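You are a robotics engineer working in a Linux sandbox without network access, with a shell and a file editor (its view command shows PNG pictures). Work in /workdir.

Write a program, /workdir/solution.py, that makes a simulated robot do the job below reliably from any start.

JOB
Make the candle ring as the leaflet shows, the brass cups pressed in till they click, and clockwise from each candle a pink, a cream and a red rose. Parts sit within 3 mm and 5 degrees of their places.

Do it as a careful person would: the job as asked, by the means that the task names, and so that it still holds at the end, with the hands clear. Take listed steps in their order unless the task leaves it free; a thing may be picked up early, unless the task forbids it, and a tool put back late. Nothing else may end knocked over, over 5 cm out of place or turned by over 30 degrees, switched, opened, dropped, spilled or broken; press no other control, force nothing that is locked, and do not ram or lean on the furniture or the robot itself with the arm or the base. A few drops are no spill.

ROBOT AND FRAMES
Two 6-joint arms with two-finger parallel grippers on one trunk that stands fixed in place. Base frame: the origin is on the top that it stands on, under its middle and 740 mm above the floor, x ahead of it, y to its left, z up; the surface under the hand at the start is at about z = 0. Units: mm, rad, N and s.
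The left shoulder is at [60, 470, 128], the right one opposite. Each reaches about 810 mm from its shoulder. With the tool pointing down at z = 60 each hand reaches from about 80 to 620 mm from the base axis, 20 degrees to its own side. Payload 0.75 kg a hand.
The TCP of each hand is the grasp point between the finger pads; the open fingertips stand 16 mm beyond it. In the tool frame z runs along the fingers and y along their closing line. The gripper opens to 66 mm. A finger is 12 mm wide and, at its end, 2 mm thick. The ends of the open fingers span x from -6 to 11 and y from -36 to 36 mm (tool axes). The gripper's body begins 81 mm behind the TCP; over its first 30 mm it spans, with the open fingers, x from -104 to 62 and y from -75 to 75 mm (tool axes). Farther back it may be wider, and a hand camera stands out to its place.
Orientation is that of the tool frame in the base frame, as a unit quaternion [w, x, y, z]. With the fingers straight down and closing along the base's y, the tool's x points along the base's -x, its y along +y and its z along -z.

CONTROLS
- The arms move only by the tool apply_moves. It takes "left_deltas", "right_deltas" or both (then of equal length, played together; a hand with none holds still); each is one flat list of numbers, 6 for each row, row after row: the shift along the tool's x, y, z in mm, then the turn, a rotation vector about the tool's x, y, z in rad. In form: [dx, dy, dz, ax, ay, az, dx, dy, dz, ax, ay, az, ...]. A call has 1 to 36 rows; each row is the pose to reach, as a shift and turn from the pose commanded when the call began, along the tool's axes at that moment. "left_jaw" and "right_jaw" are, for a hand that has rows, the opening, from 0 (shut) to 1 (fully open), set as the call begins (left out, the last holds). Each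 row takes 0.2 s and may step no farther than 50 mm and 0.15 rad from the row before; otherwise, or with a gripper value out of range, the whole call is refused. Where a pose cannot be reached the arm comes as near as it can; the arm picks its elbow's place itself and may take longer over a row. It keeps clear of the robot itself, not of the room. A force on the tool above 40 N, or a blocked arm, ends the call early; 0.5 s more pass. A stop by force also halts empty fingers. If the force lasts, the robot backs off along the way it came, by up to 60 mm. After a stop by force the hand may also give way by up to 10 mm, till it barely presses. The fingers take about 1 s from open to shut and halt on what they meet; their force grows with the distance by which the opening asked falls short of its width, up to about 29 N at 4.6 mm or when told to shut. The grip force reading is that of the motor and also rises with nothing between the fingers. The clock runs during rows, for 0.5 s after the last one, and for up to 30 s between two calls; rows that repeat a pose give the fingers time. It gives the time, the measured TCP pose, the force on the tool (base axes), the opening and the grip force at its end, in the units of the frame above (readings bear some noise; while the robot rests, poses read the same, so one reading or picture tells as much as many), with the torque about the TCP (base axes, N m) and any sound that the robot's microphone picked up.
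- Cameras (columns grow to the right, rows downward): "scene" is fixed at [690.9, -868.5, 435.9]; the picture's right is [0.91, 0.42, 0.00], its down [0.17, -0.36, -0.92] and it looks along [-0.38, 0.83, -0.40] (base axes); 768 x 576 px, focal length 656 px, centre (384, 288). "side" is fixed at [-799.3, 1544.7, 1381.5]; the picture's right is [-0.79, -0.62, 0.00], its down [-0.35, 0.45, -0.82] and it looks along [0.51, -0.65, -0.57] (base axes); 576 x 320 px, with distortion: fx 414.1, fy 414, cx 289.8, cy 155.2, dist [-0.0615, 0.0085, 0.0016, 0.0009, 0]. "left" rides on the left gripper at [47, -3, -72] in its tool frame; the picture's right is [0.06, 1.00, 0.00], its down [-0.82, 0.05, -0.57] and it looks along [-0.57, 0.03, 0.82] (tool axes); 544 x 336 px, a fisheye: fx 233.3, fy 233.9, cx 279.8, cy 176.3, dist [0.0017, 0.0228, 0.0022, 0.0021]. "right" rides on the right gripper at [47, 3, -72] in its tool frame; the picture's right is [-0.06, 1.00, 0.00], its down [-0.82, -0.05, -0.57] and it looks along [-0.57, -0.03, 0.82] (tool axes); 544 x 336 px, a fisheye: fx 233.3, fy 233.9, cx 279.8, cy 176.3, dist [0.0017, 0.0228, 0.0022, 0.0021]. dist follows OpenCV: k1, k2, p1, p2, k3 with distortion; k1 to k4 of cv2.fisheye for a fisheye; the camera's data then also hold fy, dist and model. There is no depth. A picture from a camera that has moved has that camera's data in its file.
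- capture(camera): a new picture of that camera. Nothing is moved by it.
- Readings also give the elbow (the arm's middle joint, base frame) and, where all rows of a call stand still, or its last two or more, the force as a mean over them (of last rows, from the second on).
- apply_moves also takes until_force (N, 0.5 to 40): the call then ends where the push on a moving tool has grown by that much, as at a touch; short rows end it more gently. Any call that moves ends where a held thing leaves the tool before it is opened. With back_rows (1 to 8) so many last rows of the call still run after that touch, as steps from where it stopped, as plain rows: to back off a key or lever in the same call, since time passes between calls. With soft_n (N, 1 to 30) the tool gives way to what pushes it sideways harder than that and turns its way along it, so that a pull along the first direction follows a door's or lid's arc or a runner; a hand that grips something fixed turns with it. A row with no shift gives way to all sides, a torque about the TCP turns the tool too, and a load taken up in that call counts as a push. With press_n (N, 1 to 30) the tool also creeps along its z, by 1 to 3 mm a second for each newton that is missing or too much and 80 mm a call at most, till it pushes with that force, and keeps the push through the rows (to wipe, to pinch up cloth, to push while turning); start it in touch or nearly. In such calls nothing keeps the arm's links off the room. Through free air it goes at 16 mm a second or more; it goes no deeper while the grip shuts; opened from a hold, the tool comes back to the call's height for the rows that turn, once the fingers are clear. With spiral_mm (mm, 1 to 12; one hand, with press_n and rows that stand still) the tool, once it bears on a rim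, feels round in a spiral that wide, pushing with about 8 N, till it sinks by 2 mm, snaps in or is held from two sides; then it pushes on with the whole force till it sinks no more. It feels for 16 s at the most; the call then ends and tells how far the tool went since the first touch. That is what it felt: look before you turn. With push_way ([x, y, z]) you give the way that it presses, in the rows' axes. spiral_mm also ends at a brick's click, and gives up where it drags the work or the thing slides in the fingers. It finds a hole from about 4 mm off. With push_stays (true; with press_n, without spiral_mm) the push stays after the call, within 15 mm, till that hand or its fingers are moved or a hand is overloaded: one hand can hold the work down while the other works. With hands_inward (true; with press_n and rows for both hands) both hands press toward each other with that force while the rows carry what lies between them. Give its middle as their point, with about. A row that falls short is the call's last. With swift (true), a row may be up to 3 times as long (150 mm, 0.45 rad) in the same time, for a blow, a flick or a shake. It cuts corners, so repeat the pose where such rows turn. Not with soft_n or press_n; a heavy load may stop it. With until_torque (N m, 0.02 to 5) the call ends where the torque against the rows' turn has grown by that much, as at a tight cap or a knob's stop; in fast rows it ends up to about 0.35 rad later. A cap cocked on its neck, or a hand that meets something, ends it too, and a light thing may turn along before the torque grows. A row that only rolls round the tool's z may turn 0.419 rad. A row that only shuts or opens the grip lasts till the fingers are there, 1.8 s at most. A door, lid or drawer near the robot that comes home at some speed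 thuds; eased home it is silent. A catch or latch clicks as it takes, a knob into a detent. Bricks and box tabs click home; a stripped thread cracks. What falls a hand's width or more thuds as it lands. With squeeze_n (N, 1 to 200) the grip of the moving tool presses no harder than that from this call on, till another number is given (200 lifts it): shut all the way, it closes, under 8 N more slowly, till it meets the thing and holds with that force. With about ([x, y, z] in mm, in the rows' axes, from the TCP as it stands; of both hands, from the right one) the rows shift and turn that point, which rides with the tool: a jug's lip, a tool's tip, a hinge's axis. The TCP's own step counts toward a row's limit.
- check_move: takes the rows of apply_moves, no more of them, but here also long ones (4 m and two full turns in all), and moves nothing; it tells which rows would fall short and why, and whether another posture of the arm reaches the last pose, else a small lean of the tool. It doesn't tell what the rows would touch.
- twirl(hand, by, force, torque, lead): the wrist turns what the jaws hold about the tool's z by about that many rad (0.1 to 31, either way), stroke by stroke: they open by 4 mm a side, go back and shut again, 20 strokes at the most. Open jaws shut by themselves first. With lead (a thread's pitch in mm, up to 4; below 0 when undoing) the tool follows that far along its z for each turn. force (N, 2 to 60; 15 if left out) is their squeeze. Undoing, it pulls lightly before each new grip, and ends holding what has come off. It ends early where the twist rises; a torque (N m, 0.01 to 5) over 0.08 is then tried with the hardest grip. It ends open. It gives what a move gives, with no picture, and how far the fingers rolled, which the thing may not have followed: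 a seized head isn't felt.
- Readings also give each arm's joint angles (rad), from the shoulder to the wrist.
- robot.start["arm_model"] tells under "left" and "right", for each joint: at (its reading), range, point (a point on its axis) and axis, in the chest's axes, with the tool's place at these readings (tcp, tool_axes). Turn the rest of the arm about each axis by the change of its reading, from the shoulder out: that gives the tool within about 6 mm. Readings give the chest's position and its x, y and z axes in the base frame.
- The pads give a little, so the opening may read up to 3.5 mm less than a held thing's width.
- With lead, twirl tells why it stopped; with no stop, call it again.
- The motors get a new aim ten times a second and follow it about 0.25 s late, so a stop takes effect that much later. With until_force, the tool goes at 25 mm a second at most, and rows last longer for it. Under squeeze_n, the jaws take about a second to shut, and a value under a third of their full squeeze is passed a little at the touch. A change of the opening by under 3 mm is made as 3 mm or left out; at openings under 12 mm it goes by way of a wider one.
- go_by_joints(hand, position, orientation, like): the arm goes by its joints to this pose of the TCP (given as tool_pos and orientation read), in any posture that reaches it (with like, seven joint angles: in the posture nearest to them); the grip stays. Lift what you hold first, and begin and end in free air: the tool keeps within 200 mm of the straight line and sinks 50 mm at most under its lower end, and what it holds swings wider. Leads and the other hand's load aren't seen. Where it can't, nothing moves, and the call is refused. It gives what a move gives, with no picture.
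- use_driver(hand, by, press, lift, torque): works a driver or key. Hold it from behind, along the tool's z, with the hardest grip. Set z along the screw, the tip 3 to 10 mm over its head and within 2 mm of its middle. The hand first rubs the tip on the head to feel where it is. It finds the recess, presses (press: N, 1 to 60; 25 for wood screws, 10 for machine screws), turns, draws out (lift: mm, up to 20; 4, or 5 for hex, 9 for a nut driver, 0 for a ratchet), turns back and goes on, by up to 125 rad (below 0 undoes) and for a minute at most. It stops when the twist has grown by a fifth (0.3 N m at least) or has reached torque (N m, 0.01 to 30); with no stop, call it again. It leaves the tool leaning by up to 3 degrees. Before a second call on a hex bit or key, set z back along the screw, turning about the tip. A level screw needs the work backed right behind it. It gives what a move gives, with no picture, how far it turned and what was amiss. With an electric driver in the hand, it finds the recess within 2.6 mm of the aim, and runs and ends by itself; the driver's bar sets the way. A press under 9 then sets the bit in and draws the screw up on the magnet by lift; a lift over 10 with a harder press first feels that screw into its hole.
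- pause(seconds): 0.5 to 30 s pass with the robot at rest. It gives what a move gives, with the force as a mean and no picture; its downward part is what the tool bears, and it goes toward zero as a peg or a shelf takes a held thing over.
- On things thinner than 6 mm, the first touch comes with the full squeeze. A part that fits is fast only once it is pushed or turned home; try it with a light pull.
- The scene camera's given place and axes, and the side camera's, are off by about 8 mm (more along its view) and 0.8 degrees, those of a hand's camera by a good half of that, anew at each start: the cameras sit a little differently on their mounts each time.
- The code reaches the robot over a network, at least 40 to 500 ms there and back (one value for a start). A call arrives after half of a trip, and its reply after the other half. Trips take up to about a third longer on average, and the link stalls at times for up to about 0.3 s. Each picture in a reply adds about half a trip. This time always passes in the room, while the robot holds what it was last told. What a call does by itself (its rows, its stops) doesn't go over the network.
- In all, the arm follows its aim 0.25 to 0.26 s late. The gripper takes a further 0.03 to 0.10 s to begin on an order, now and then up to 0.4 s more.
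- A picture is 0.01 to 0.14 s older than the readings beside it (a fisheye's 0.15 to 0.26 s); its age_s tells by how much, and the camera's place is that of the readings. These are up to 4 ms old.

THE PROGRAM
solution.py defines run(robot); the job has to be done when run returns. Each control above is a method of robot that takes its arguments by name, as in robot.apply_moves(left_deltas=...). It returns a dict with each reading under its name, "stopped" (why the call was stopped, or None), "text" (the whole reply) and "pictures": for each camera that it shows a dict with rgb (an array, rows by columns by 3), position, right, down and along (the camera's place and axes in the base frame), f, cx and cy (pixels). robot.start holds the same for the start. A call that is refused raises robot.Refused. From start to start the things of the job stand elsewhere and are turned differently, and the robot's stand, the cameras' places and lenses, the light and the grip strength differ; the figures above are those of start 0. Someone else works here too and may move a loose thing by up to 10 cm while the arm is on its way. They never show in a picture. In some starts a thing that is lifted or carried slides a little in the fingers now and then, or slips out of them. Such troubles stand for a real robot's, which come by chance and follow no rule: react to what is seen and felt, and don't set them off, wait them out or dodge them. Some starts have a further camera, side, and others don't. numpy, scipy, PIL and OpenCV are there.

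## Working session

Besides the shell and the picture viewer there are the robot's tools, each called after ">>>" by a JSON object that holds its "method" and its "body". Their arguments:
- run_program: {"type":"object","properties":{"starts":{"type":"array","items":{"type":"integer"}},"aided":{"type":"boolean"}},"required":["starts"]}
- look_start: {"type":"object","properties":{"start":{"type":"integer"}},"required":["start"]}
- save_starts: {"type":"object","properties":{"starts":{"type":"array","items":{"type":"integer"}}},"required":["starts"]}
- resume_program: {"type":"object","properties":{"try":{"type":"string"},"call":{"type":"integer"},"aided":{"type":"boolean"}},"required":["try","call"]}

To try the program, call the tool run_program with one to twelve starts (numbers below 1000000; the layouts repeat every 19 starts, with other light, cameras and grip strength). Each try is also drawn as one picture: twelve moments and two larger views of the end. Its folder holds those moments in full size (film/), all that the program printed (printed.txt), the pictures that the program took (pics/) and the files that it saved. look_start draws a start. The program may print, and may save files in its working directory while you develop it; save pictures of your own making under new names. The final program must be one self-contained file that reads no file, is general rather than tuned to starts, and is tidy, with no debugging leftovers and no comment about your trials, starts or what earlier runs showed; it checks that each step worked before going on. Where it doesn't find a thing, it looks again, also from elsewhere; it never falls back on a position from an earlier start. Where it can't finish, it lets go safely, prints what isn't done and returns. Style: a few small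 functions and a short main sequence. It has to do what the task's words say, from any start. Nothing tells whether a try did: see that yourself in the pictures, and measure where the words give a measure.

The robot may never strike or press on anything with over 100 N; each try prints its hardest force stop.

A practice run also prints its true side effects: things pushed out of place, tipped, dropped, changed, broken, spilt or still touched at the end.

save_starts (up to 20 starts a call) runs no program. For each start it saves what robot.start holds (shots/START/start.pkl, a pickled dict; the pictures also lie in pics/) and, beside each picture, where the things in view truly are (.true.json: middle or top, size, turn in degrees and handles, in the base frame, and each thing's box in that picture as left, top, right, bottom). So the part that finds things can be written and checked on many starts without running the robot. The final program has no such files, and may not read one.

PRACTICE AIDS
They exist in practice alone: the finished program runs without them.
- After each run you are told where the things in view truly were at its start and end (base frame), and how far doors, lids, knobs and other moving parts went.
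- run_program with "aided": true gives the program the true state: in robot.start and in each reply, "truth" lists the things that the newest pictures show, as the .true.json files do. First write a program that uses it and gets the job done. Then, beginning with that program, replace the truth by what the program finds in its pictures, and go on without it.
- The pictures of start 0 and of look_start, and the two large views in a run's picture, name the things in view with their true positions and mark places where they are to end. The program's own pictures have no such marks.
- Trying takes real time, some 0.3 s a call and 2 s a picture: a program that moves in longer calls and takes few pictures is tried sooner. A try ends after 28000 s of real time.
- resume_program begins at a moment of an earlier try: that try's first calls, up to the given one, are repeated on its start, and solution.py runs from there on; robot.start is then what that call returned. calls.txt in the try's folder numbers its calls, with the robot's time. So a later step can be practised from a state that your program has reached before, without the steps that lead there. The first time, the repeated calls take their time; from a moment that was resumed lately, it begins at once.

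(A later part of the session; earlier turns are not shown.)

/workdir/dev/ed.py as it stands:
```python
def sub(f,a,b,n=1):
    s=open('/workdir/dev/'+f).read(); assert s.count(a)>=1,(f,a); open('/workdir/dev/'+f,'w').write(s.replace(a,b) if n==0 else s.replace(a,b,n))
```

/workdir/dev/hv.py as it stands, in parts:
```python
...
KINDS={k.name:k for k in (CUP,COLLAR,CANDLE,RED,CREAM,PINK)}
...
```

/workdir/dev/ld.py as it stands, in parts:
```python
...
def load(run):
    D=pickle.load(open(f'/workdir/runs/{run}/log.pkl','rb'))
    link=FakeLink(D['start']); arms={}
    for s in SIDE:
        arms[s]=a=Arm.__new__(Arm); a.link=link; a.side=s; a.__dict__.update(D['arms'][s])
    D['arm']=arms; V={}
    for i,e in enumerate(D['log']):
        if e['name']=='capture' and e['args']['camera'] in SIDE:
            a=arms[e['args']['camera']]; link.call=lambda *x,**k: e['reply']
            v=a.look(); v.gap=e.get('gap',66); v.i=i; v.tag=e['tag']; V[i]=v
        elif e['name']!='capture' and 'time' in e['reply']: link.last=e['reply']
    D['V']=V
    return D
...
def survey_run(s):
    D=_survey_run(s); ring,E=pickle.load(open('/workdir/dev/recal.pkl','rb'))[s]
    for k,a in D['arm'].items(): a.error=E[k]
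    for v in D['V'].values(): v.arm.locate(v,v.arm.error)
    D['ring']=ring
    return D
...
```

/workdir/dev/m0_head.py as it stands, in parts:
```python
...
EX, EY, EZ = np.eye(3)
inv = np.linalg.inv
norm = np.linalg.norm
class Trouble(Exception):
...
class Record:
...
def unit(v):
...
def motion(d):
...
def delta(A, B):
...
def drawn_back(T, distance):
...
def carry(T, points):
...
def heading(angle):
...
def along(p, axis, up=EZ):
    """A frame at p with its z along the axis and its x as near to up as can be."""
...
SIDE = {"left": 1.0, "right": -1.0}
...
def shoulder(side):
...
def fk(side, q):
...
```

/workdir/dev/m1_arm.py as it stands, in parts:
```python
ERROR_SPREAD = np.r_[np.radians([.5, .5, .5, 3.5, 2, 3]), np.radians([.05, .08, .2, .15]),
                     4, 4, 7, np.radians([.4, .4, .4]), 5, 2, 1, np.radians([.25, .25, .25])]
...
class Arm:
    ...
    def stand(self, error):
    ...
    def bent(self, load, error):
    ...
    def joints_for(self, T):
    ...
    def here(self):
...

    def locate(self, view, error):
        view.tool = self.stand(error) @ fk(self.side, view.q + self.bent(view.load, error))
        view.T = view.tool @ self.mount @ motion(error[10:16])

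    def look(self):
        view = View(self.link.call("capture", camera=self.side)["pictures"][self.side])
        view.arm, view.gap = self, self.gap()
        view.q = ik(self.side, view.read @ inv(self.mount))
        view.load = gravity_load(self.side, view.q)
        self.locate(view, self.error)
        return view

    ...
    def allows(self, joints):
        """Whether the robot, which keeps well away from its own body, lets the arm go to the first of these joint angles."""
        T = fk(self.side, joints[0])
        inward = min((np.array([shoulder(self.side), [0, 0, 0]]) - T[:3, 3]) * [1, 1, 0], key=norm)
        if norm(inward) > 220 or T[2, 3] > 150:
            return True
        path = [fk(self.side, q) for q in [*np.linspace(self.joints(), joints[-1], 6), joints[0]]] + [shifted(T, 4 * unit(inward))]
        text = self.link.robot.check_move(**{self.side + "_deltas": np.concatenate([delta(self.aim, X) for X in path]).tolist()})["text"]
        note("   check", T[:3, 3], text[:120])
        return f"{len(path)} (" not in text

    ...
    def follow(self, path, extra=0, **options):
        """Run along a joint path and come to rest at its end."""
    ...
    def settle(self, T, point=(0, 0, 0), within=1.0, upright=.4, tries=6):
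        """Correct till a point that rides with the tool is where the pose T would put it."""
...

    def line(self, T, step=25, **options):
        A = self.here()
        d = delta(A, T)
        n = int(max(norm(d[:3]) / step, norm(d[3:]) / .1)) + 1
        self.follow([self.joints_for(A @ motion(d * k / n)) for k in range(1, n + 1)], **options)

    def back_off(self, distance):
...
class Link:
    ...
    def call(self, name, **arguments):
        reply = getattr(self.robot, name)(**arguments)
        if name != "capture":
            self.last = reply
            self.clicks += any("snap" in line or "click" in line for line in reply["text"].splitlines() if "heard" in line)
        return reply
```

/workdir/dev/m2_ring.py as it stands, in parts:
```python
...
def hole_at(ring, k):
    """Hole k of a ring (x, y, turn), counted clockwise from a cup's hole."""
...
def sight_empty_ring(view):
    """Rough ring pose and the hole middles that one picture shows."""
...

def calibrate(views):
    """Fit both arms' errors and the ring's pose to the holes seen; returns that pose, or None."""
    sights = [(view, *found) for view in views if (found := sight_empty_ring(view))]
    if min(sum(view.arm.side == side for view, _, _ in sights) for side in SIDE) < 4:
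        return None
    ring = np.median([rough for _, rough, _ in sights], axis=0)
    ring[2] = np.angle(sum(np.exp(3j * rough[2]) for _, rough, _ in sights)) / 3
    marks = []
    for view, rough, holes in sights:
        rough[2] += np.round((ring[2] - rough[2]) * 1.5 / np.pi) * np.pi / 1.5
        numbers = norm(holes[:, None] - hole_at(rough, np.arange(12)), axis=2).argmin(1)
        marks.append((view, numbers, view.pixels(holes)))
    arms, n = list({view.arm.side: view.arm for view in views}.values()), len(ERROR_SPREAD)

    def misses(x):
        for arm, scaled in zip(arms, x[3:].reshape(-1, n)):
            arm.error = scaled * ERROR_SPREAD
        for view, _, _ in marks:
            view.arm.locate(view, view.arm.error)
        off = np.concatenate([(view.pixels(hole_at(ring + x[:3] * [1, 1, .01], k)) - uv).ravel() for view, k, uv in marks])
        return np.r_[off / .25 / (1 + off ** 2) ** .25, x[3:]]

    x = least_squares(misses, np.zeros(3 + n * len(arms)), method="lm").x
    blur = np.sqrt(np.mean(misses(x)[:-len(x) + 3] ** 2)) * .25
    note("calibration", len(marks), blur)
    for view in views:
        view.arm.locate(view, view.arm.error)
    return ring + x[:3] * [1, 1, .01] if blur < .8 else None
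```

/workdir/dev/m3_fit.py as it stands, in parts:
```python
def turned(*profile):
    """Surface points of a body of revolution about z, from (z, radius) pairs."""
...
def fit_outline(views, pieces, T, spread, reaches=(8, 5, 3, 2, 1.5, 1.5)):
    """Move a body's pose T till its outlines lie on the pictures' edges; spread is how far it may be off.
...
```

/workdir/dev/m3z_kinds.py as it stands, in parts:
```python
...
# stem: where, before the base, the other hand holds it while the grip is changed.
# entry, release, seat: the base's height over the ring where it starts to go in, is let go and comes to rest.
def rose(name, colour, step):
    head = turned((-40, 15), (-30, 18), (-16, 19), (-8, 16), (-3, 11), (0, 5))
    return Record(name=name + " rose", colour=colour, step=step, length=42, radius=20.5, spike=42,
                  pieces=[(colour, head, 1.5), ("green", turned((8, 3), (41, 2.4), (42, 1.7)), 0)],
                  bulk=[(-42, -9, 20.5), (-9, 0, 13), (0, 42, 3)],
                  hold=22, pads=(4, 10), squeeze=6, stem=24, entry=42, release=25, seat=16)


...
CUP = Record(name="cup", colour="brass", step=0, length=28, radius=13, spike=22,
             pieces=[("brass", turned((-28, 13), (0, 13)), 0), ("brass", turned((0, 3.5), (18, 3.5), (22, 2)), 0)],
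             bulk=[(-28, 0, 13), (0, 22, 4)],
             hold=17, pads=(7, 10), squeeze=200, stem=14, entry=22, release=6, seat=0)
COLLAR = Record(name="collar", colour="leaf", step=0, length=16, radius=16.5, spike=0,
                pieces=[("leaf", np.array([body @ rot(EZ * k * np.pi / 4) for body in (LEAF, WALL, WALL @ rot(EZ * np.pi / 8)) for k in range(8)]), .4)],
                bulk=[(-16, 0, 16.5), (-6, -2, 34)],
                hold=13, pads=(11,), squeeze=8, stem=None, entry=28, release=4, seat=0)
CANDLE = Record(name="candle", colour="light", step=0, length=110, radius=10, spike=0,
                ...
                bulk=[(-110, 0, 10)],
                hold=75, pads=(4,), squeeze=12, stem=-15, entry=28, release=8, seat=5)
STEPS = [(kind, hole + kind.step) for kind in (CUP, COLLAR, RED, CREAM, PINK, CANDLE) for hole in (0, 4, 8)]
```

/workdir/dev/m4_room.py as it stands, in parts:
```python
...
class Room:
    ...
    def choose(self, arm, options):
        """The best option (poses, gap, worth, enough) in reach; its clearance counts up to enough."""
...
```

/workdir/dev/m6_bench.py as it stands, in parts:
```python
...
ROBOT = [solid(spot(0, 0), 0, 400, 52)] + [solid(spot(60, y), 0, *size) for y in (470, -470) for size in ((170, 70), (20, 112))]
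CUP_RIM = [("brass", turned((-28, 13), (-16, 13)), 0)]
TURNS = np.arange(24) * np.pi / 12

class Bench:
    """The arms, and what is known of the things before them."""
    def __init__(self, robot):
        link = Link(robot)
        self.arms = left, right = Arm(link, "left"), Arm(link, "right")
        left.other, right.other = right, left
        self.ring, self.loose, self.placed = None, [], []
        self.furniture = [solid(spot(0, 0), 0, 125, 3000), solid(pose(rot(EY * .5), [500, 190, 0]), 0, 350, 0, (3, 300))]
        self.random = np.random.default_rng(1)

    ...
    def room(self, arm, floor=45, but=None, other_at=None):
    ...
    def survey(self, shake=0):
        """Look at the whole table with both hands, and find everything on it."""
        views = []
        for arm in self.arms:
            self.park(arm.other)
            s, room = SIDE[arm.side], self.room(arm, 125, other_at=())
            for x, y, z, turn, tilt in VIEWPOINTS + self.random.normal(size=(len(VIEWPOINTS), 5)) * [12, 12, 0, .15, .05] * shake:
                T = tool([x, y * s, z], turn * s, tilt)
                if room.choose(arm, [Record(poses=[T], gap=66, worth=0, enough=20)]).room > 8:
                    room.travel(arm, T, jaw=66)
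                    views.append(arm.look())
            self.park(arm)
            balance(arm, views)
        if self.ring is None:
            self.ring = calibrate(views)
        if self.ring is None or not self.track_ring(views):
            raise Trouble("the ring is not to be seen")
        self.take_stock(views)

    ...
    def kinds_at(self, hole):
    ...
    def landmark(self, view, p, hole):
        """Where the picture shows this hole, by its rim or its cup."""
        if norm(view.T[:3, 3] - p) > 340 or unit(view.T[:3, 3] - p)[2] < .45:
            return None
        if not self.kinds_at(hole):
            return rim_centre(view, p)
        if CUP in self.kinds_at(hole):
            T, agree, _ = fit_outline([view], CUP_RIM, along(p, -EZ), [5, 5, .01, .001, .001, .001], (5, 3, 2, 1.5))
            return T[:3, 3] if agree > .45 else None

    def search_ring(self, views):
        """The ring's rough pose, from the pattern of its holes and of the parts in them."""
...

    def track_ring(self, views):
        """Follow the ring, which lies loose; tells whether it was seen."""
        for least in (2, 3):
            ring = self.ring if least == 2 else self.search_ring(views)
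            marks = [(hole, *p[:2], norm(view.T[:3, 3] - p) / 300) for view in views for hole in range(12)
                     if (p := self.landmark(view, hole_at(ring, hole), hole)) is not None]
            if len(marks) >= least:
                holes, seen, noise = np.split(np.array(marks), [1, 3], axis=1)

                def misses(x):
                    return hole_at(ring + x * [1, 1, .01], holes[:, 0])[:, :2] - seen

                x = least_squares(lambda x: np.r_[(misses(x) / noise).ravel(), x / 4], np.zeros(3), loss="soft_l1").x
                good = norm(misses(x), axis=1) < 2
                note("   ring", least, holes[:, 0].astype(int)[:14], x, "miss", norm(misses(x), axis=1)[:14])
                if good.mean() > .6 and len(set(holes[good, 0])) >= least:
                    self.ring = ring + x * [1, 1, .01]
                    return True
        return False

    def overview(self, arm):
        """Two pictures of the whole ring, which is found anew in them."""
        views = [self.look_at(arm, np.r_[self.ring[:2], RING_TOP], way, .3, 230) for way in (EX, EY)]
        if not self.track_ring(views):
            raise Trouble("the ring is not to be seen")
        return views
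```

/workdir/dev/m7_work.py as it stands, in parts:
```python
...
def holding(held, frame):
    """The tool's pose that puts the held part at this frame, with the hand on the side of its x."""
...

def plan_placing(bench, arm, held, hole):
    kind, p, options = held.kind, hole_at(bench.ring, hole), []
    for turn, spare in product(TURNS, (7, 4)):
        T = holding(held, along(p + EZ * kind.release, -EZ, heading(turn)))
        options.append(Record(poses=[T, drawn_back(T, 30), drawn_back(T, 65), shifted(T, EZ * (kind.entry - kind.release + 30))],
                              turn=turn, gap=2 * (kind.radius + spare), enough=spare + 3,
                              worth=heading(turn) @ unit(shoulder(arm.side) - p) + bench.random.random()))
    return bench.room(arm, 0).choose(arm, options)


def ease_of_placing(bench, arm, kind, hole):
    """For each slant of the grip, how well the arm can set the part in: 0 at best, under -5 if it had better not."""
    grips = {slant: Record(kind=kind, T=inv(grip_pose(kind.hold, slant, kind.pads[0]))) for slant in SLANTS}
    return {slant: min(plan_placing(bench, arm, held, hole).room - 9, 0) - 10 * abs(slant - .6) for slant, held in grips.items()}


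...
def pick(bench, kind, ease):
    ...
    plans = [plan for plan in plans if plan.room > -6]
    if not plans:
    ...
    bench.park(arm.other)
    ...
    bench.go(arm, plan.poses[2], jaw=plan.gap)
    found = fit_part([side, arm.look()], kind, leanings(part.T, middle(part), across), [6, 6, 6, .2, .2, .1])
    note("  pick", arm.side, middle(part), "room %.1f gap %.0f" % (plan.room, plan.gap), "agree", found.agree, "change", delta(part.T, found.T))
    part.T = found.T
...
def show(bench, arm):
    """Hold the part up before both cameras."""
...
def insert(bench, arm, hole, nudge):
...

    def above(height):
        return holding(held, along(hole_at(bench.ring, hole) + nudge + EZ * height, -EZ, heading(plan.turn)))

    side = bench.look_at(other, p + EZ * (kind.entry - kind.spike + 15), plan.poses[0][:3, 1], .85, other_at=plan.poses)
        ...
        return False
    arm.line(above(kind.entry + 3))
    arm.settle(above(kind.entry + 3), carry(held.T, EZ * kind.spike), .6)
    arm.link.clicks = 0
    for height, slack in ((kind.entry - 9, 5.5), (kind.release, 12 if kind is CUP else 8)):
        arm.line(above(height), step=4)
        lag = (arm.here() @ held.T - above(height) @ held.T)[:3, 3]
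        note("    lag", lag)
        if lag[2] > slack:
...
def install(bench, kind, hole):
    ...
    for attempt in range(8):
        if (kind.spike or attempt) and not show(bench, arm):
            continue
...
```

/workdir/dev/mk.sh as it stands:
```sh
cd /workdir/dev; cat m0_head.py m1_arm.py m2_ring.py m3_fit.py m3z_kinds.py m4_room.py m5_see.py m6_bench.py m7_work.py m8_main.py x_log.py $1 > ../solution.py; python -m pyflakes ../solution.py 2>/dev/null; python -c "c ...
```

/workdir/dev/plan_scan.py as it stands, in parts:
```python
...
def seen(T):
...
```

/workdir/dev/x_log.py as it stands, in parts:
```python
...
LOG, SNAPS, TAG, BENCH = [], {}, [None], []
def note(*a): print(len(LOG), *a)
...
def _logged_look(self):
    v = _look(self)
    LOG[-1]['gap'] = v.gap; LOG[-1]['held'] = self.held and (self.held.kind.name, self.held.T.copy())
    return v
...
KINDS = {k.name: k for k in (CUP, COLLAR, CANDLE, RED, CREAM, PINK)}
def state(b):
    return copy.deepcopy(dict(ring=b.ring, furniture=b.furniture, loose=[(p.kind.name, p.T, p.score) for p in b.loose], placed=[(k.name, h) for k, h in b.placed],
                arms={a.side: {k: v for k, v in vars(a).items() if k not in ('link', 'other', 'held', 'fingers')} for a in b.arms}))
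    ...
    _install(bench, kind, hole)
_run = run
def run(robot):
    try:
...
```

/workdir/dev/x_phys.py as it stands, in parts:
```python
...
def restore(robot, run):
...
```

View /workdir/v/a.png

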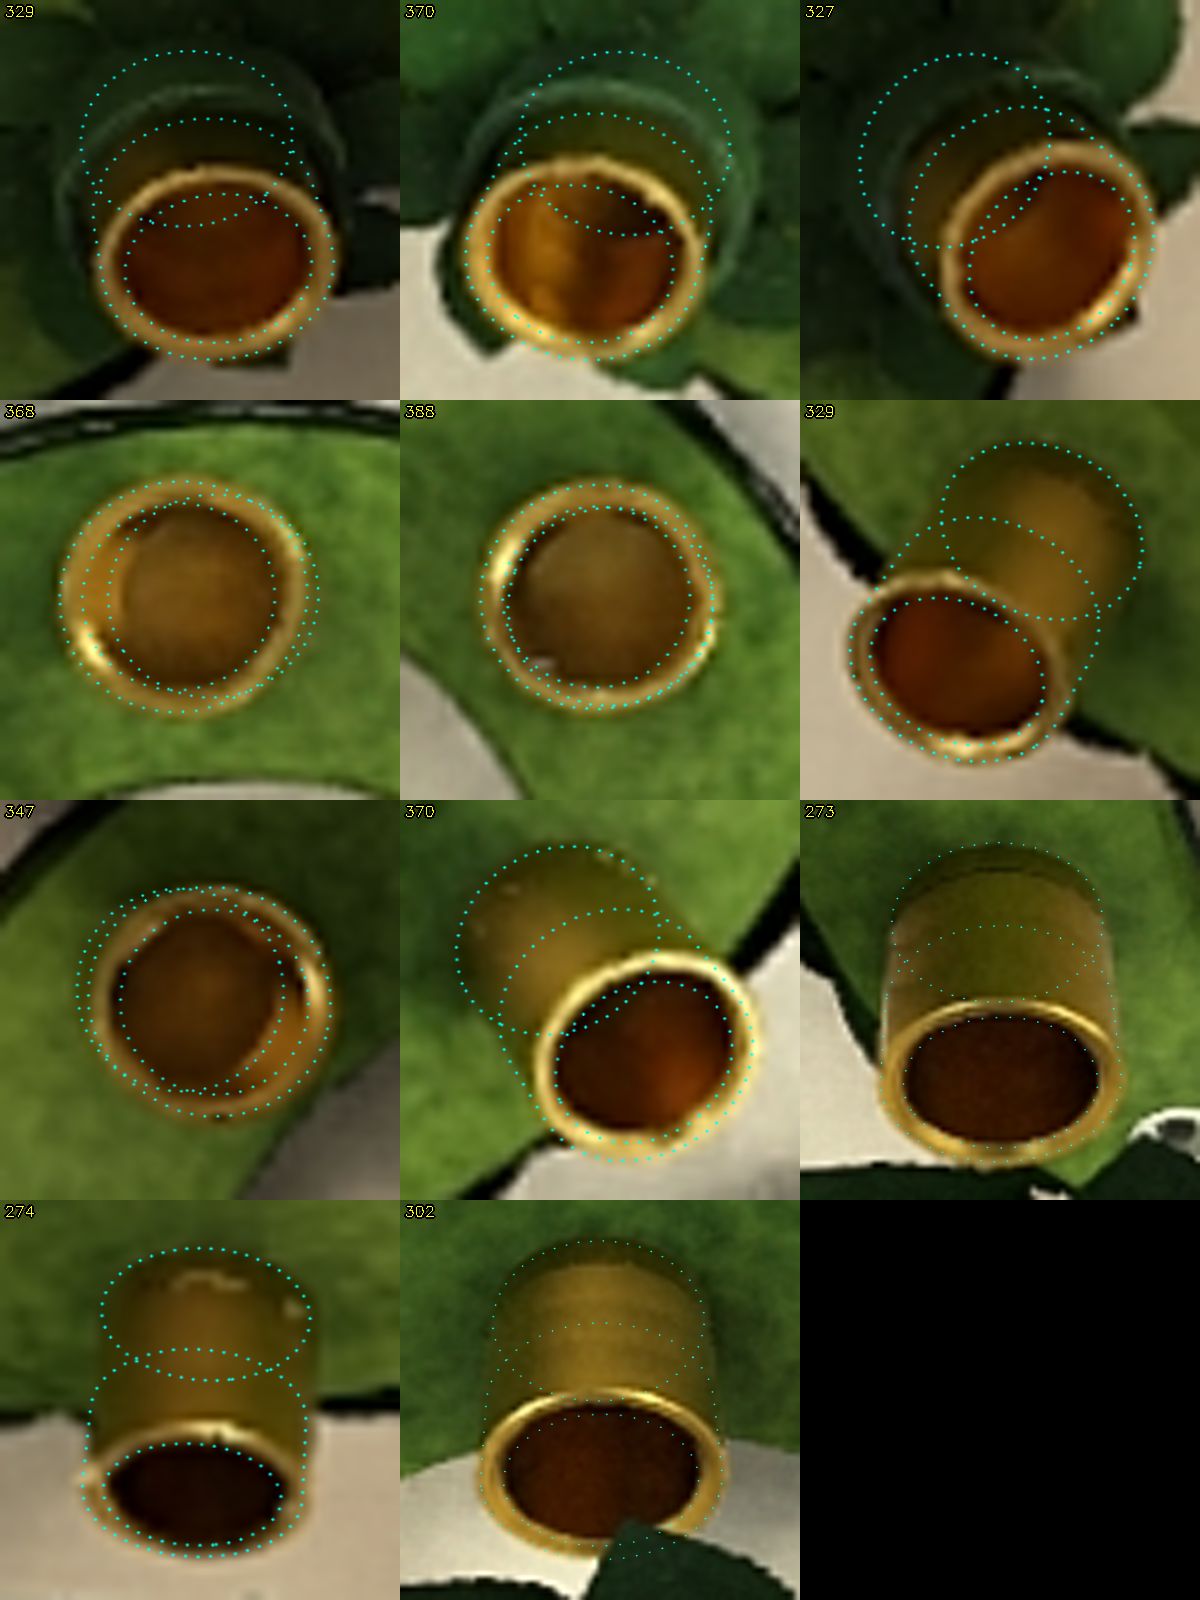

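```bash
cd /workdir/dev; cp m2_ring.py m6_bench.py m7_work.py old/; python - <<'E'
from ed import *
# link / arm
sub('m1_arm.py','''        if name != "capture":
''','''        if "time" in reply:
''')
sub('m1_arm.py','''        text = self.link.robot.check_move(**{self.side + "_deltas": np.concatenate([delta(self.aim, X) for X in path]).tolist()})["text"]
        note("   check", T[:3, 3], text[:120])
''','''        text = self.link.call("check_move", **{self.side + "_deltas": np.concatenate([delta(self.aim, X) for X in path]).tolist()})["text"]
        if "every" not in text: note("   check", T[:3, 3], text[:120])
''')
sub('m1_arm.py','''    def look(self):
''','''    def look(self):
        self.link.call("pause", seconds=.8)
''')
sub('m1_arm.py','''    def line(self, T, step=25, **options):
        A = self.here()
        d = delta(A, T)
        n = int(max(norm(d[:3]) / step, norm(d[3:]) / .1)) + 1
        self.follow([self.joints_for(A @ motion(d * k / n)) for k in range(1, n + 1)], **options)
''','''    def line(self, *stops, step=25):
        """Go in straight lines through the given poses."""
        path = []
        for A, B in zip([self.here(), *stops], stops):
            d = delta(A, B)
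            n = int(max(norm(d[:3]) / step, norm(d[3:]) / .1)) + 1
            path += [self.joints_for(A @ motion(d * k / n)) for k in range(1, n + 1)]
        self.follow(path)
''')
s=open('m2_ring.py').read(); a=s.index('def calibrate(')
s=s[:a]+'''def find_empty_ring(views):
    """The ring's rough pose and the marks (view, hole, where it shows) of its holes."""
    sights = [(view, *found) for view in views if (found := sight_empty_ring(view))]
    if min(sum(view.arm.side == side for view, _, _ in sights) for side in SIDE) < 4:
        raise Trouble("the ring is not to be seen")
    ring = np.median([rough for _, rough, _ in sights], axis=0)
    ring[2] = np.angle(sum(np.exp(3j * rough[2]) for _, rough, _ in sights)) / 3
    marks = []
    for view, rough, holes in sights:
        rough[2] += np.round((ring[2] - rough[2]) * 1.5 / np.pi) * np.pi / 1.5
        marks += [(view, norm(p - hole_at(rough, np.arange(12)), axis=1).argmin(), p) for p in holes]
    return ring, marks


def adjust(arms, doubt, ring, marks):
    """Fit the ring's pose and both arms' errors, known with the covariance doubt, to the marks.

    Gives the new pose, errors and covariance, and by how many mm each mark is missed.
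    """
    views = list(dict.fromkeys(view for view, _, _ in marks))
    holes = [np.array([hole for seen, hole, _ in marks if seen is view]) for view in views]
    pixels = np.array([view.pixels(p) for view, _, p in marks])
    scale = np.array([[norm(view.T[:3, 3] - p) / view.f[0]] for view, _, p in marks])
    noise = np.hypot(.3 * scale, [[.25 if hole % 4 else .5] for _, hole, _ in marks])
    known, leeway = np.array([arm.error for arm in arms]), np.linalg.cholesky(doubt)

    def unpack(x):
        return ring + x[:3] * [8, 8, .08], known + (leeway @ x[3:]).reshape(2, -1) * ERROR_SPREAD

    def misses(x):
        where, errors = unpack(x)
        cameras = [view.arm.poses(view, errors[arms.index(view.arm)])[1] for view in views]
        return (np.concatenate([view.pixels(hole_at(where, k), T) for view, k, T in zip(views, holes, cameras)]) - pixels) * scale

    def costs(x):
        off = (misses(x) / noise).ravel()
        return np.r_[off / (1 + off ** 2 / 4) ** .25, x]

    fit = least_squares(costs, np.zeros(3 + known.size), method="lm")
    return *unpack(fit.x), leeway @ inv(fit.jac.T @ fit.jac)[3:, 3:] @ leeway.T, norm(misses(fit.x), axis=1)
'''
open('m2_ring.py','w').write(s)
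sub('m1_arm.py','''    def locate(self, view, error):
        view.tool = self.stand(error) @ fk(self.side, view.q + self.bent(view.load, error))
        view.T = view.tool @ self.mount @ motion(error[10:16])
''','''    def poses(self, view, error):
        """Where the tool and the camera were when the picture was taken, given the arm's errors."""
        T = self.stand(error) @ fk(self.side, view.q + self.bent(view.load, error))
        return T, T @ self.mount @ motion(error[10:16])

    def locate(self, view):
        view.tool, view.T = self.poses(view, self.error)
''')
sub('m1_arm.py','self.locate(view, self.error)','self.locate(view)')
sub('m6_bench.py','''CUP_RIM = [("brass", turned((-28, 13), (-16, 13)), 0)]
''','')
sub('m6_bench.py','''        self.random = np''','''        self.doubt = np.eye(2 * len(ERROR_SPREAD))
        self.random = np''')
sub('m6_bench.py','''        if self.ring is None:
            self.ring = calibrate(views)
        if self.ring is None or not self.track_ring(views):
''','''        if not (self.fit_ring(views, *find_empty_ring(views)) if self.ring is None else self.track_ring(views)):
''')
sub('m6_bench.py','''            T, agree, _ = fit_outline([view], CUP_RIM, along''','''            brass = turned((-28, 13.5), (-26.5, 13.6), (-15 * (COLLAR in self.kinds_at(hole)), 13.1))
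            T, agree, _ = fit_outline([view], [("brass", brass, 0)], along''')
s=open('m6_bench.py').read(); a=s.index('    def track_ring('); b=s.index('    def overview(')
s=s[:a]+'''    def fit_ring(self, views, ring, marks, least=2):
        """Take over the ring's pose and the arms' errors that suit the marks, if enough of them agree."""
        if len(marks) < least:
            return False
        ring, errors, doubt, misses = adjust(self.arms, self.doubt, ring, marks)
        note("   ring", least, "".join("%x" % hole for _, hole, _ in marks[:16]), self.ring is not None and (ring - self.ring) * [1, 1, 100], "miss", misses[:16].round(1))
        if np.mean(misses < 2) < .6 or len({hole for (_, hole, _), miss in zip(marks, misses) if miss < 2}) < least:
            return False
        self.ring, self.doubt = ring, doubt
        self.arms[0].error, self.arms[1].error = errors
        for view in views:
            view.arm.locate(view)
        return True

    def marks(self, views, ring):
        return [(view, hole, p) for view in views for hole in range(12) if (p := self.landmark(view, hole_at(ring, hole), hole)) is not None]

    def track_ring(self, views):
        """Follow the ring, which lies loose; tells whether it was seen."""
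        return (self.fit_ring(views, self.ring, self.marks(views, self.ring))
                or self.fit_ring(views, ring := self.search_ring(views), self.marks(views, ring), 3))

'''+s[b:]
open('m6_bench.py','w').write(s)
sub('m3z_kinds.py','turned((-28, 13), (0, 13))','turned((-28, 13.5), (-26.5, 13.6), (0, 13))')
# insertion
sub('m3z_kinds.py','''# entry, release''','''# way_in: stations (height over the entry, shift, lean) that lead a close fit in edge first.
# entry, release''')
sub('m3z_kinds.py','''hold=22, pads=(4, 10), squeeze=6, stem=24,''','''hold=22, pads=(4, 10), squeeze=6, stem=24, way_in=STRAIGHT,''')
sub('m3z_kinds.py','''stem=14,''','''stem=14, way_in=STRAIGHT,''')
sub('m3z_kinds.py','''stem=None,''','''stem=None, way_in=EDGE_FIRST,''')
sub('m3z_kinds.py','''stem=-15,''','''stem=-15, way_in=EDGE_FIRST * [1, -1, 1],''')
sub('m3z_kinds.py','''LEAF = ''','''STRAIGHT = np.array([(3, 0, 0), (-10, 0, 0)])
EDGE_FIRST = np.array([(6, 2.2, .25), (0, 2.2, .25), (-2.5, 0, .25), (-4.5, -1, .2), (-7.5, -.7, .1), (-11, 0, 0)])
LEAF = ''')
s=open('m7_work.py').read()
a=s.index('def plan_placing('); b=s.index('def ease_of_placing(')
s=s[:a]+'''def over_hole(held, p, turn, height, shift=0, lean=0):
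    """The tool's pose that holds the part this high over p, shifted and leaning along the fingers' closing line."""
    across = heading(turn + np.pi / 2)
    return holding(held, along(p + EZ * height + across * shift, -EZ - across * lean, heading(turn)))


def plan_placing(bench, arm, held, hole):
    kind, p, options = held.kind, hole_at(bench.ring, hole), []
    for turn, spare in product(TURNS, (7, 4)):
        T, edge = over_hole(held, p, turn, kind.release), over_hole(held, p, turn, kind.entry, *kind.way_in[0, 1:])
        options.append(Record(poses=[T, drawn_back(T, 30), drawn_back(T, 65), edge, over_hole(held, p, turn, kind.entry + 30)],
                              turn=turn, gap=2 * (kind.radius + spare), enough=spare + 3,
                              worth=heading(turn) @ unit(shoulder(arm.side) - p) + bench.random.random()))
    return bench.room(arm, 0).choose(arm, options)


'''+s[b:]
open('m7_work.py','w').write(s)
sub('m7_work.py','''    def above(height):
        return holding(held, along(hole_at(bench.ring, hole) + nudge + EZ * height, -EZ, heading(plan.turn)))
''','''    def above(*station):
        return over_hole(held, hole_at(bench.ring, hole) + nudge, plan.turn, *station)
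''')
sub('m7_work.py','''    arm.line(above(kind.entry + 3))
    arm.settle(above(kind.entry + 3), carry(held.T, EZ * kind.spike), .6)
    arm.link.clicks = 0
    for height, slack in ((kind.entry - 9, 5.5), (kind.release, 12 if kind is CUP else 8)):
        arm.line(above(height), step=4)
        lag = (arm.here() @ held.T - above(height) @ held.T)[:3, 3]
''','''    first, *way_in = [above(*station) for station in kind.way_in + [kind.entry, 0, 0]]
    arm.line(first, step=12)
    arm.settle(first, carry(held.T, EZ * kind.spike), .6)
    arm.link.clicks = 0
    for stops, slack in ((way_in, 5.5), ([above(kind.release)], 12 if kind is CUP else 8)):
        arm.line(*stops, step=3)
        lag = (arm.here() @ held.T - stops[-1] @ held.T)[:3, 3]
''')
sub('m7_work.py','''        if (kind.spike or attempt) and not show(bench, arm):''','''        if kind.spike and not show(bench, arm):''')
sub('m7_work.py','''[6, 6, 6, .2, .2, .1])
    note("  pick"''','''[6, 6, 6, *[.2 if kind.spike else .04] * 2, .1])
    note("  pick"''')
# dev tools
sub('ld.py','v=a.look();','v=a.look();')
sub('ld.py','v.arm.locate(v,v.arm.error)','v.arm.locate(v)')
sub('ld.py',"elif e['name']!='capture' and 'time' in e['reply']","elif 'time' in e['reply']")
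sub('x_log.py','''def state(b):
    return copy.deepcopy(dict(ring=b.ring,''','''def state(b):
    return copy.deepcopy(dict(ring=b.ring, doubt=b.doubt,''')
sub('x_log.py','''    LOG[-1]['gap'] = v.gap;''','''    LOG[-1]['error'] = self.error.copy(); LOG[-1]['gap'] = v.gap;''')
sub('ld.py',"            v=a.look();","            a.error=e.get('error',a.error); v=a.look();")
sub('x_log.py','''_run = run
''','''def restore(robot, run, n):
    D = pickle.load(open('/workdir/runs/%s/log.pkl' % run, 'rb')); S = D['snaps'][n]
    b = Bench(Record(start=D['start'])); link = b.arms[0].link; link.robot, link.last = robot, robot.start
    if 'time' not in link.last: link.call('pause', seconds=.5)
    b.ring, b.doubt, b.furniture = S['ring'], S['doubt'], S['furniture']
    b.loose = [Record(kind=KINDS[k], T=T, score=s) for k, T, s in S['loose']]; b.placed = [(KINDS[k], h) for k, h in S['placed']]
    for a in b.arms: vars(a).update(S['arms'][a.side]); a.fingers = D['arms'][a.side]['fingers']
    LOG[:] = D['log'][:n]; SNAPS.update({k: v for k, v in D['snaps'].items() if k < n}); robot.start = D['start']
    return b
_run = run
''')
E
grep -n "locate(" *.py | grep -v "^m[0-9]\|^e[0-9]" | head; sh mk.sh
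```

```text
k1.py:25:        for m in MM: m.v.arm.locate(m.v,m.v.arm.error); o.append(m.v.pixels(hole_at(R[m.ep],m.k))-m.uv)
k3.py:3:for v in V.values(): v.arm.locate(v,v.arm.error)
ld.py:47:    for v in D['V'].values(): v.arm.locate(v)
recal.py:7:    for v in V: v.arm.locate(v,v.arm.error)
```

>>> {"method": "run_program", "body": {"starts": [0,1]}}

```text
start 0: the program ran to its end; ended at 3180 s after 1763 calls; force stops 0; side effects: ring candle is still touched; picture: runs/019_start0/film.png
truly, at the start (base frame, mm): moss ring middle [355.0, -5.0, 18.0], turned -90.0 degrees; leaf collar middle [138.0, -146.0, 8.0], turned -147.0 degrees; candle middle [405.0, -202.0, 61.0], turned -93.0 degrees; leaf collar middle [180.0, -266.0, 8.0], turned 177.0 degrees; candle middle [401.0, -270.0, 61.0], turned -93.0 degrees; leaf collar middle [368.0, -453.0, 8.0], turned 136.0 degrees; candle middle [397.0, -338.0, 61.0], turned -93.0 degrees; rose head middle [151.0, 22.0, 22.0], turned -173.0 degrees; rose head middle [382.0, 452.0, 21.0], turned 74.0 degrees; rose head middle [430.0, 193.0, 47.0], turned -39.0 degrees; rose head middle [103.0, 130.0, 22.0], turned -104.0 degrees; rose head middle [352.0, 474.0, 21.0], turned -66.0 degrees; rose head middle [337.0, 338.0, 47.0], turned -95.0 degrees; rose head middle [449.0, 353.0, 22.0], turned 35.0 degrees; rose head middle [334.0, 192.0, 47.0], turned 47.0 degrees; rose head middle [131.0, 273.0, 22.0], turned 78.0 degrees
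truly, at the end (base frame, mm): moss ring middle [356.0, -3.0, 18.0], turned -90.0 degrees; leaf collar middle [452.0, -3.0, 44.0], turned -106.0 degrees; candle middle [452.0, -3.0, 96.0], turned 79.0 degrees; leaf collar middle [309.0, -85.0, 44.0], turned -133.0 degrees; candle middle [309.0, -86.0, 96.0], turned 63.0 degrees; leaf collar middle [309.0, 80.0, 44.0], turned 69.0 degrees; candle middle [231.0, -44.0, 203.0], turned 40.0 degrees; rose head middle [272.0, 44.0, 52.0], turned 31.0 degrees; rose head middle [262.0, -3.0, 52.0], turned -26.0 degrees; rose head middle [356.0, 92.0, 52.0], turned 22.0 degrees; rose head middle [357.0, -98.0, 52.0], turned -15.0 degrees; rose head middle [403.0, 81.0, 52.0], turned -177.0 degrees; rose head middle [437.0, -49.0, 52.0], turned 160.0 degrees; rose head middle [437.0, 44.0, 52.0], turned 46.0 degrees; rose head middle [405.0, -87.0, 52.0], turned -28.0 degrees; rose head middle [272.0, -51.0, 52.0], turned 12.0 degrees
.09  0.33  0.33 -0.   -0.01 -0.04] held [43.93 -0.01 66.17] 0.60
1484     lag [ 0.39 -0.01 -1.56]
1485     lag [ 0.02 -0.07 -0.75]
1489     offset [0.51 0.78] [ 0.57 -0.45 -0.75] [-0.02 -0.01]
1495    ring 2 4808 [-0.15 -0.18 -0.51] miss [0.6 1.  0.3 0.5]
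1495     offset [0.62 0.55] [ 0.16 -0.67  2.25] [-0.01 -0.  ]
1495 == candle 8 t=2607 [356.78  -2.94  -0.01]
1495   ease [-3.  -1.5  0.  -2. ] [-3.  -1.5  0.  -2. ]
1502   pick right [ 396.64 -337.39   61.12] room 9.0 gap 38 agree [0.28 0.52] change [-0.4  -0.06 -1.63  0.01  0.    0.01]
Trouble: a candle is not where it was
1630    ring 2 8840480884888088 [ 0.14 -0.07  0.35] miss [0.8 1.1 0.5 0.3 0.2 0.4 1.  0.6 0.8 0.4 1.4 0.5 1.1 0.4 0.6 0.1]
1630 plate white 0.9448611
1630 plate wood 0.5376732
1630 plate white 0.48343047
1630 loose candle [ 397. -338.   61.] 0.93;
1630 == candle 8 t=2875 [356.92  -3.01  -0.  ]
1630   ease [-3.  -1.5  0.  -2. ] [-3.  -1.5  0.  -2. ]
1636   pick right [ 396.66 -337.57   61.17] room 9.0 gap 38 agree [0.32 0.58] change [-0.22 -0.39 -1.76  0.01  0.   -0.02]
1642     at [ 0.96 -0.31  0.12  0.01 -0.01 -0.  ] room 9.0 gap 38
1644     gap 19.4
1655    ring 2 048048 [-0.24  0.24  0.1 ] miss [0.1 0.2 1.4 0.1 0.2 0.7]
1664    ring 2 048048 [ 0.15 -0.29  0.07] miss [0.5 0.2 1.5 0.6 0.4 1. ]
1673    ring 2 048048 [ 0.11  0.08 -0.11] miss [0.8 0.3 1.3 1.  0.4 0.6]
1682    ring 2 04848 [ 0.2  -0.19 -0.42] miss [0.5 0.2 0.5 0.3 1.1]
1691    ring 2 048048 [-0.56  0.36  0.31] miss [0.1 0.1 1.  0.1 0.2 0.7]
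1700    ring 2 04848 [ 0.58 -0.31 -0.29] miss [0.5 0.4 0.5 0.2 1.2]
1709    ring 2 048048 [-0.37  0.44  0.44] miss [0.7 0.1 1.4 0.6 0.2 0.9]
1718    ring 2 048048 [-0.11 -0.16  0.04] miss [0.4 0.3 1.3 0.9 0.2 0.5]
Trouble: a candle would not go in
1729     measure [0.09 0.58] change [ 1.84 -0.47 -1.59  0.02  0.01 -0.  ] held [42.61 -1.34 64.87] 0.61
1735     measure [0.09 0.5 ] change [-1.59  0.43 -1.55  0.01 -0.02 -0.01] held [43.11  2.15 64.53] 0.61
1741     measure [0.08 0.52] change [-2.85  0.71 -1.88  0.   -0.04  0.  ] held [43.06  3.42 64.16] 0.61
Trouble: there is no place for a candle
1751     measure [0.08 0.49] change [-2.05 -0.08 -1.11  0.01 -0.03 -0.01] held [42.91  2.56 65.21] 0.61
1757     measure [0.07 0.49] change [-1.99 -0.18 -2.05  0.02 -0.03  0.  ] held [42.29  2.49 64.49] 0.61
1763     measure [0.2  0.32] change [ -9.46 -19.33   0.25  -0.02  -0.12  -0.03] held [27.37  8.29 77.58] 0.61
Trouble: there is no place for a candle
1763 end t=3180 17 [356.69  -2.85  -0.  ]

start 1: the program ran to its end; ended at 3214 s after 2122 calls; force stops 0; side effects: none; picture: runs/019_start1/film.png
truly, at the start (base frame, mm): moss ring middle [379.0, -2.0, 18.0], turned -91.0 degrees; leaf collar middle [261.0, -195.0, 8.0], turned -94.0 degrees; candle middle [417.0, -207.0, 61.0], turned -87.0 degrees; leaf collar middle [159.0, -277.0, 8.0], turned -11.0 degrees; candle middle [421.0, -275.0, 61.0], turned -87.0 degrees; leaf collar middle [447.0, -441.0, 8.0], turned -153.0 degrees; candle middle [424.0, -343.0, 61.0], turned -87.0 degrees; rose head middle [139.0, -79.0, 22.0], turned 59.0 degrees; rose head middle [224.0, 288.0, 27.0], turned -61.0 degrees; rose head middle [333.0, 191.0, 47.0], turned 151.0 degrees; rose head middle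 [195.0, 62.0, 22.0], turned 69.0 degrees; rose head middle [231.0, 455.0, 22.0], turned -128.0 degrees; rose head middle [96.0, 318.0, 22.0], turned -67.0 degrees; rose head middle [410.0, 340.0, 47.0], turned -24.0 degrees; rose head middle [417.0, 447.0, 22.0], turned -124.0 degrees; rose head middle [480.0, 304.0, 22.0], turned 2.0 degrees
truly, at the end (base frame, mm): moss ring middle [381.0, 0.0, 18.0], turned -91.0 degrees; leaf collar middle [476.0, -2.0, 44.0], turned 0.0 degrees; candle middle [475.0, -2.0, 96.0], turned 34.0 degrees; leaf collar middle [335.0, 83.0, 44.0], turned -132.0 degrees; candle middle [331.0, -81.0, 96.0], turned 25.0 degrees; leaf collar middle [331.0, -82.0, 44.0], turned -120.0 degrees; candle middle [424.0, -343.0, 61.0], turned -87.0 degrees; rose head middle [464.0, 47.0, 52.0], turned 32.0 degrees; rose head middle [428.0, 81.0, 52.0], turned 47.0 degrees; rose head middle [462.0, -48.0, 52.0], turned 2.0 degrees; rose head middle [298.0, 47.0, 52.0], turned 44.0 degrees; rose head middle [287.0, 1.0, 52.0], turned -11.0 degrees; rose head middle [383.0, 96.0, 52.0], turned 63.0 degrees; rose head middle [380.0, -94.0, 52.0], turned 20.0 degrees; rose head middle [428.0, -84.0, 52.0], turned 119.0 degrees; rose head middle [298.0, -44.0, 52.0], turned 31.0 degrees
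56] [-0.01 -0.01]
2017 == candle 0 t=3044 [382.52  -1.97  -0.02]
2017   ease [-inf -1.5  0.  -2. ] [-inf -1.5  0.  -2. ]
2024   pick right [ 417.97 -209.16   61.05] room 9.0 gap 38 agree [0.32 0.46] change [-0.12  0.37 -1.23 -0.   -0.    0.  ]
2027     at [1.51 0.46 0.52 0.   0.   0.  ] room 9.0 gap 38
2029     gap 19.4
2034    ring 2 04 [-1.24  0.63  1.89] miss [0.7 1. ]
2039    ring 2 04 [ 0.01  0.4  -0.63] miss [0.5 0.7]
2039     measure [0.6  0.19] change [-0.77 -2.74 -1.89  0.02 -0.02  0.01] held [44.57 -0.05 62.5 ] 0.60
2042    ring 2 04 [ 0.31 -0.84 -1.05] miss [0.9 0.8]
2047    ring 2 804 [ 0.33 -0.07 -0.49] miss [0.9 0.9 0.7]
2047     measure [0.64 0.2 ] change [ 0.5  -0.78 -0.5   0.    0.01 -0.  ] held [43.52  0.69 64.9 ] 0.60
2050    ring 2 04 [0.09 0.18 0.18] miss [0.5 0.4]
2055    ring 2 804 [ 0.43 -0.47  0.23] miss [0.6 1.  0.9]
2055     measure [0.61 0.21] change [ 0.44 -1.15 -0.56  0.    0.01  0.  ] held [43.79  0.72 64.64] 0.60
2058    ring 2 04 [-0.47  0.5   0.46] miss [0.4 0.4]
2063    ring 2 04 [-0.27  0.01 -0.08] miss [0.6 0.7]
2063     measure [0.51 0.25] change [ 0.17 -1.2  -0.37  0.    0.   -0.  ] held [44.    0.47 64.73] 0.60
2065     lag [ 1.35 -1.57 -0.46]
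2066     lag [ 1.83 -0.14 -0.46]
2070     offset [0.52 0.29] [ 1.09 -0.37 -0.35] [-0.01 -0.01]
2076    ring 2 0804 [ 0.45  0.24 -0.6 ] miss [0.4 0.8 0.6 0.2]
2076     offset [0.55 0.14] [-0.8  -0.7   2.09] [-0.01 -0.02]
2076 == candle 4 t=3132 [382.15  -1.39  -0.02]
2076   ease [-inf -1.5  0.  -2. ] [-3.  -1.5  0.  -2. ]
2083   pick right [ 421.87 -277.     61.19] room 9.0 gap 38 agree [0.3 0.4] change [-0.1   0.54 -1.07 -0.01  0.01 -0.02]
2086     at [ 0.36  0.66 -0.71 -0.    0.    0.  ] room 9.0 gap 38
2088     gap 19.4
2093    ring 2 048 [ 0.68 -0.8   0.17] miss [0.5 0.4 0.2]
2098    ring 2 848 [ 0.2   0.24 -0.13] miss [0.8 0.2 0.6]
2098     measure [0.67 0.52] change [-0.54 -1.13 -0.29  0.01 -0.   -0.06] held [45.21 -0.17 65.88] 0.60
2104     lag [ 0.03 -0.04 -1.32]
2105     lag [-0.07  0.4  -0.33]
2109     offset [0.54 0.64] [-0.7  -0.02 -0.08] [-0.02 -0.01]
2115    ring 2 488 [-0.49 -0.87 -0.21] miss [0.4 0.6 0.8]
2115     offset [0.63 0.41] [-0.31  0.69  2.09] [-0. -0.]
2115 == candle 8 t=3196 [382.55  -2.82  -0.02]
2115   ease [-3.  -1.5  0.  -2. ] [-inf -1.5  0.  -2. ]
2122   pick right [ 425.14 -345.     61.16] room 9.0 gap 38 agree [0.33 0.21] change [ 0.54 -0.17 -1.2   0.    0.    0.02]
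Trouble: a candle is not where it was
2122 end t=3213 17 [382.55  -2.82  -0.02]
```

```bash
cd /workdir; for s in 0 1; do echo "#### $s"; grep "==\|Trouble\|put down\|lag\|STOP\|out of reach\|ring 3" runs/019_start$s/printed.txt | cut -c1-90 | sed 's/  */ /g; s/\[[ 0-9.-]*\]$/&/' | awk '/==/{printf "\n%s", substr($0,1,34); next} {sub(/^[0-9]+ /,""); printf " | %s",$0}'; echo; done
```

```text
#### 0

125 == cup 0 t=236 [355.45 -5.09 - | lag [0.19 0.92 2.98] | lag [0.21 0.9 5. ]
207 == cup 4 t=396 [356.31 -4.81 0 | lag [0.15 0.25 3.12] | lag [0.04 1.23 4.13]
295 == cup 8 t=565 [356.52 -4.42 0 | lag [0.77 1.04 2.28] | lag [0.77 1.43 4.98]
365 == collar 0 t=710 [356.99 -3.5 | lag [-0.12 -0.42 -1.87] | lag [ 0.25 -0.54 -0.04]
486 == collar 4 t=815 [357. -3.97  | lag [ 0.44 -0.69 -2.24] | lag [-0.02 0.27 -0.54]
524 == collar 8 t=890 [357.02 -3.2 | lag [0.46 0.21 0.08] | lag [0.29 0.27 0.3 ]
565 == red rose 3 t=971 [356.91 -3 | lag [-0.03 0.27 -4.61] | lag [-0.32 0.25 -1.05]
669 == red rose 7 t=1130 [357.32 - | lag [-0.25 -0.37 -0.45] | lag [-0.44 0.69 -0.99]
883 == red rose 11 t=1327 [356.52  | lag [ 0.26 0.22 -0.19] | lag [ 0.35 -0.23 -0.32]
947 == cream rose 2 t=1466 [356.8  | lag [0.27 1.27 1.32] | lag [ 0.57 0.59 -0.26]
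994 == cream rose 6 t=1560 [356.57 | lag [ 0.85 -0.04 -1.35] | lag [ 0.57 0.52 -0.58]
1060 == cream rose 10 t=1699 [357. | lag [-1.09 0.26 -0.69] | lag [-1.22 1.61 -1.49]
1160 == pink rose 1 t=1913 [357.18 | lag [-1.23 0.49 -1.69] | lag [-0.85 -0.02 -0.91]
1248 == pink rose 5 t=2093 [357.53 | lag [ 0.42 0.34 -0.81] | lag [ 0.69 0.13 -0.72]
1318 == pink rose 9 t=2236 [356.36 | lag [ 0.52 0.63 -0.27] | lag [ 0.25 0.83 -1.36]
1383 == candle 0 t=2372 [356.68 -2 | lag [-0.09 -0.6 -3.18] | lag [ 0.44 0.22 -1.08]
1460 == candle 4 t=2535 [356.26 -2 | lag [ 0.39 -0.01 -1.56] | lag [ 0.02 -0.07 -0.75]
1495 == candle 8 t=2607 [356.78 -2 | Trouble: a candle is not where it was
1630 == candle 8 t=2875 [356.92 -3 | Trouble: a candle would not go in | Trouble: there is no place for a candle | Trouble: there is no place for a candle
#### 1

125 == cup 0 t=201 [381.01 -4.26 - | lag [0.01 0.19 2.69] | lag [0.16 0.75 6.59]
188 == cup 4 t=336 [381.72 -4.27 - | lag [0.51 0.67 2.29] | lag [0.56 0.69 3.89]
252 == cup 8 t=455 [381.64 -3.74 - | lag [0.63 0.94 2.81] | lag [0.77 1.4 7.61]
318 == collar 0 t=581 [381.86 -3.0 | lag [ 1.98 2.14 11.36] | lag [2.13 2.33 8.95] | Trouble: a collar would not go in | put down [ 91.09 125.78 11.54]
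508 == collar 0 t=900 [382.19 -2.9 | lag [ 0.26 -0.27 2.87] | lag [0.63 1.35 5.57]
548 == collar 4 t=978 [382.78 -2.8 | lag [ 0.52 0.45 -0.47] | lag [0.56 0.15 1.1 ]
591 == collar 8 t=1045 [382.64 -2. | lag [-0.48 0. -0.1 ] | lag [-0.39 0.19 -0.63]
677 == red rose 3 t=1116 [382.47 - | lag [ 0.1 0.54 -2.64] | lag [-0.04 0.29 -1.06]
744 == red rose 7 t=1238 [382.63 - | lag [-0.37 -0.51 -1.14] | lag [-0.58 -0.46 -0.33]
818 == red rose 11 t=1364 [382.56  | Trouble: a red rose is not where it was
1061 == red rose 11 t=1595 [382.64 | lag [0.7 0.03 0.13] | lag [0.07 0.33 0.05]
1109 == cream rose 2 t=1690 [383.1 | put down [149.85 -18.56 23.6 ]
1144 == cream rose 2 t=1738 [383.1 | lag [2.51 2.31 6.58] | lag [1.06 1.02 0.28] | lag [0.96 0.67 0.63]
1335 == cream rose 6 t=1913 [382.8 | lag [ 0.48 -0.1 -1.01] | lag [ 0.16 -0.81 -0.55]
1425 == cream rose 10 t=2044 [382. | lag [ 0.06 0.1 -0.53] | lag [ 0.02 -0.06 -0.82]
1494 == pink rose 1 t=2173 [382.71 | lag [ 1.42 -1.19 3.86] | lag [ 1.22 -0.03 2.21] | Trouble: a pink rose would not go in | put down [150.28 -18.27 22.11]
1775 == pink rose 1 t=2652 [382.7  | lag [ 0.04 0.93 -0.51] | lag [0.82 1.06 0.39]
1859 == pink rose 5 t=2782 [382.35 | lag [-0.01 1.26 -1.87] | lag [ 0.5 0.6 -0.29]
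1934 == pink rose 9 t=2910 [381.92 | lag [-0.7 0.34 -1.39] | lag [-0.63 0.23 -1.47]
2017 == candle 0 t=3044 [382.52 -1 | lag [ 1.35 -1.57 -0.46] | lag [ 1.83 -0.14 -0.46]
2076 == candle 4 t=3132 [382.15 -1 | lag [ 0.03 -0.04 -1.32] | lag [-0.07 0.4 -0.33]
2115 == candle 8 t=3196 [382.55 -2 | Trouble: a candle is not where it was
```

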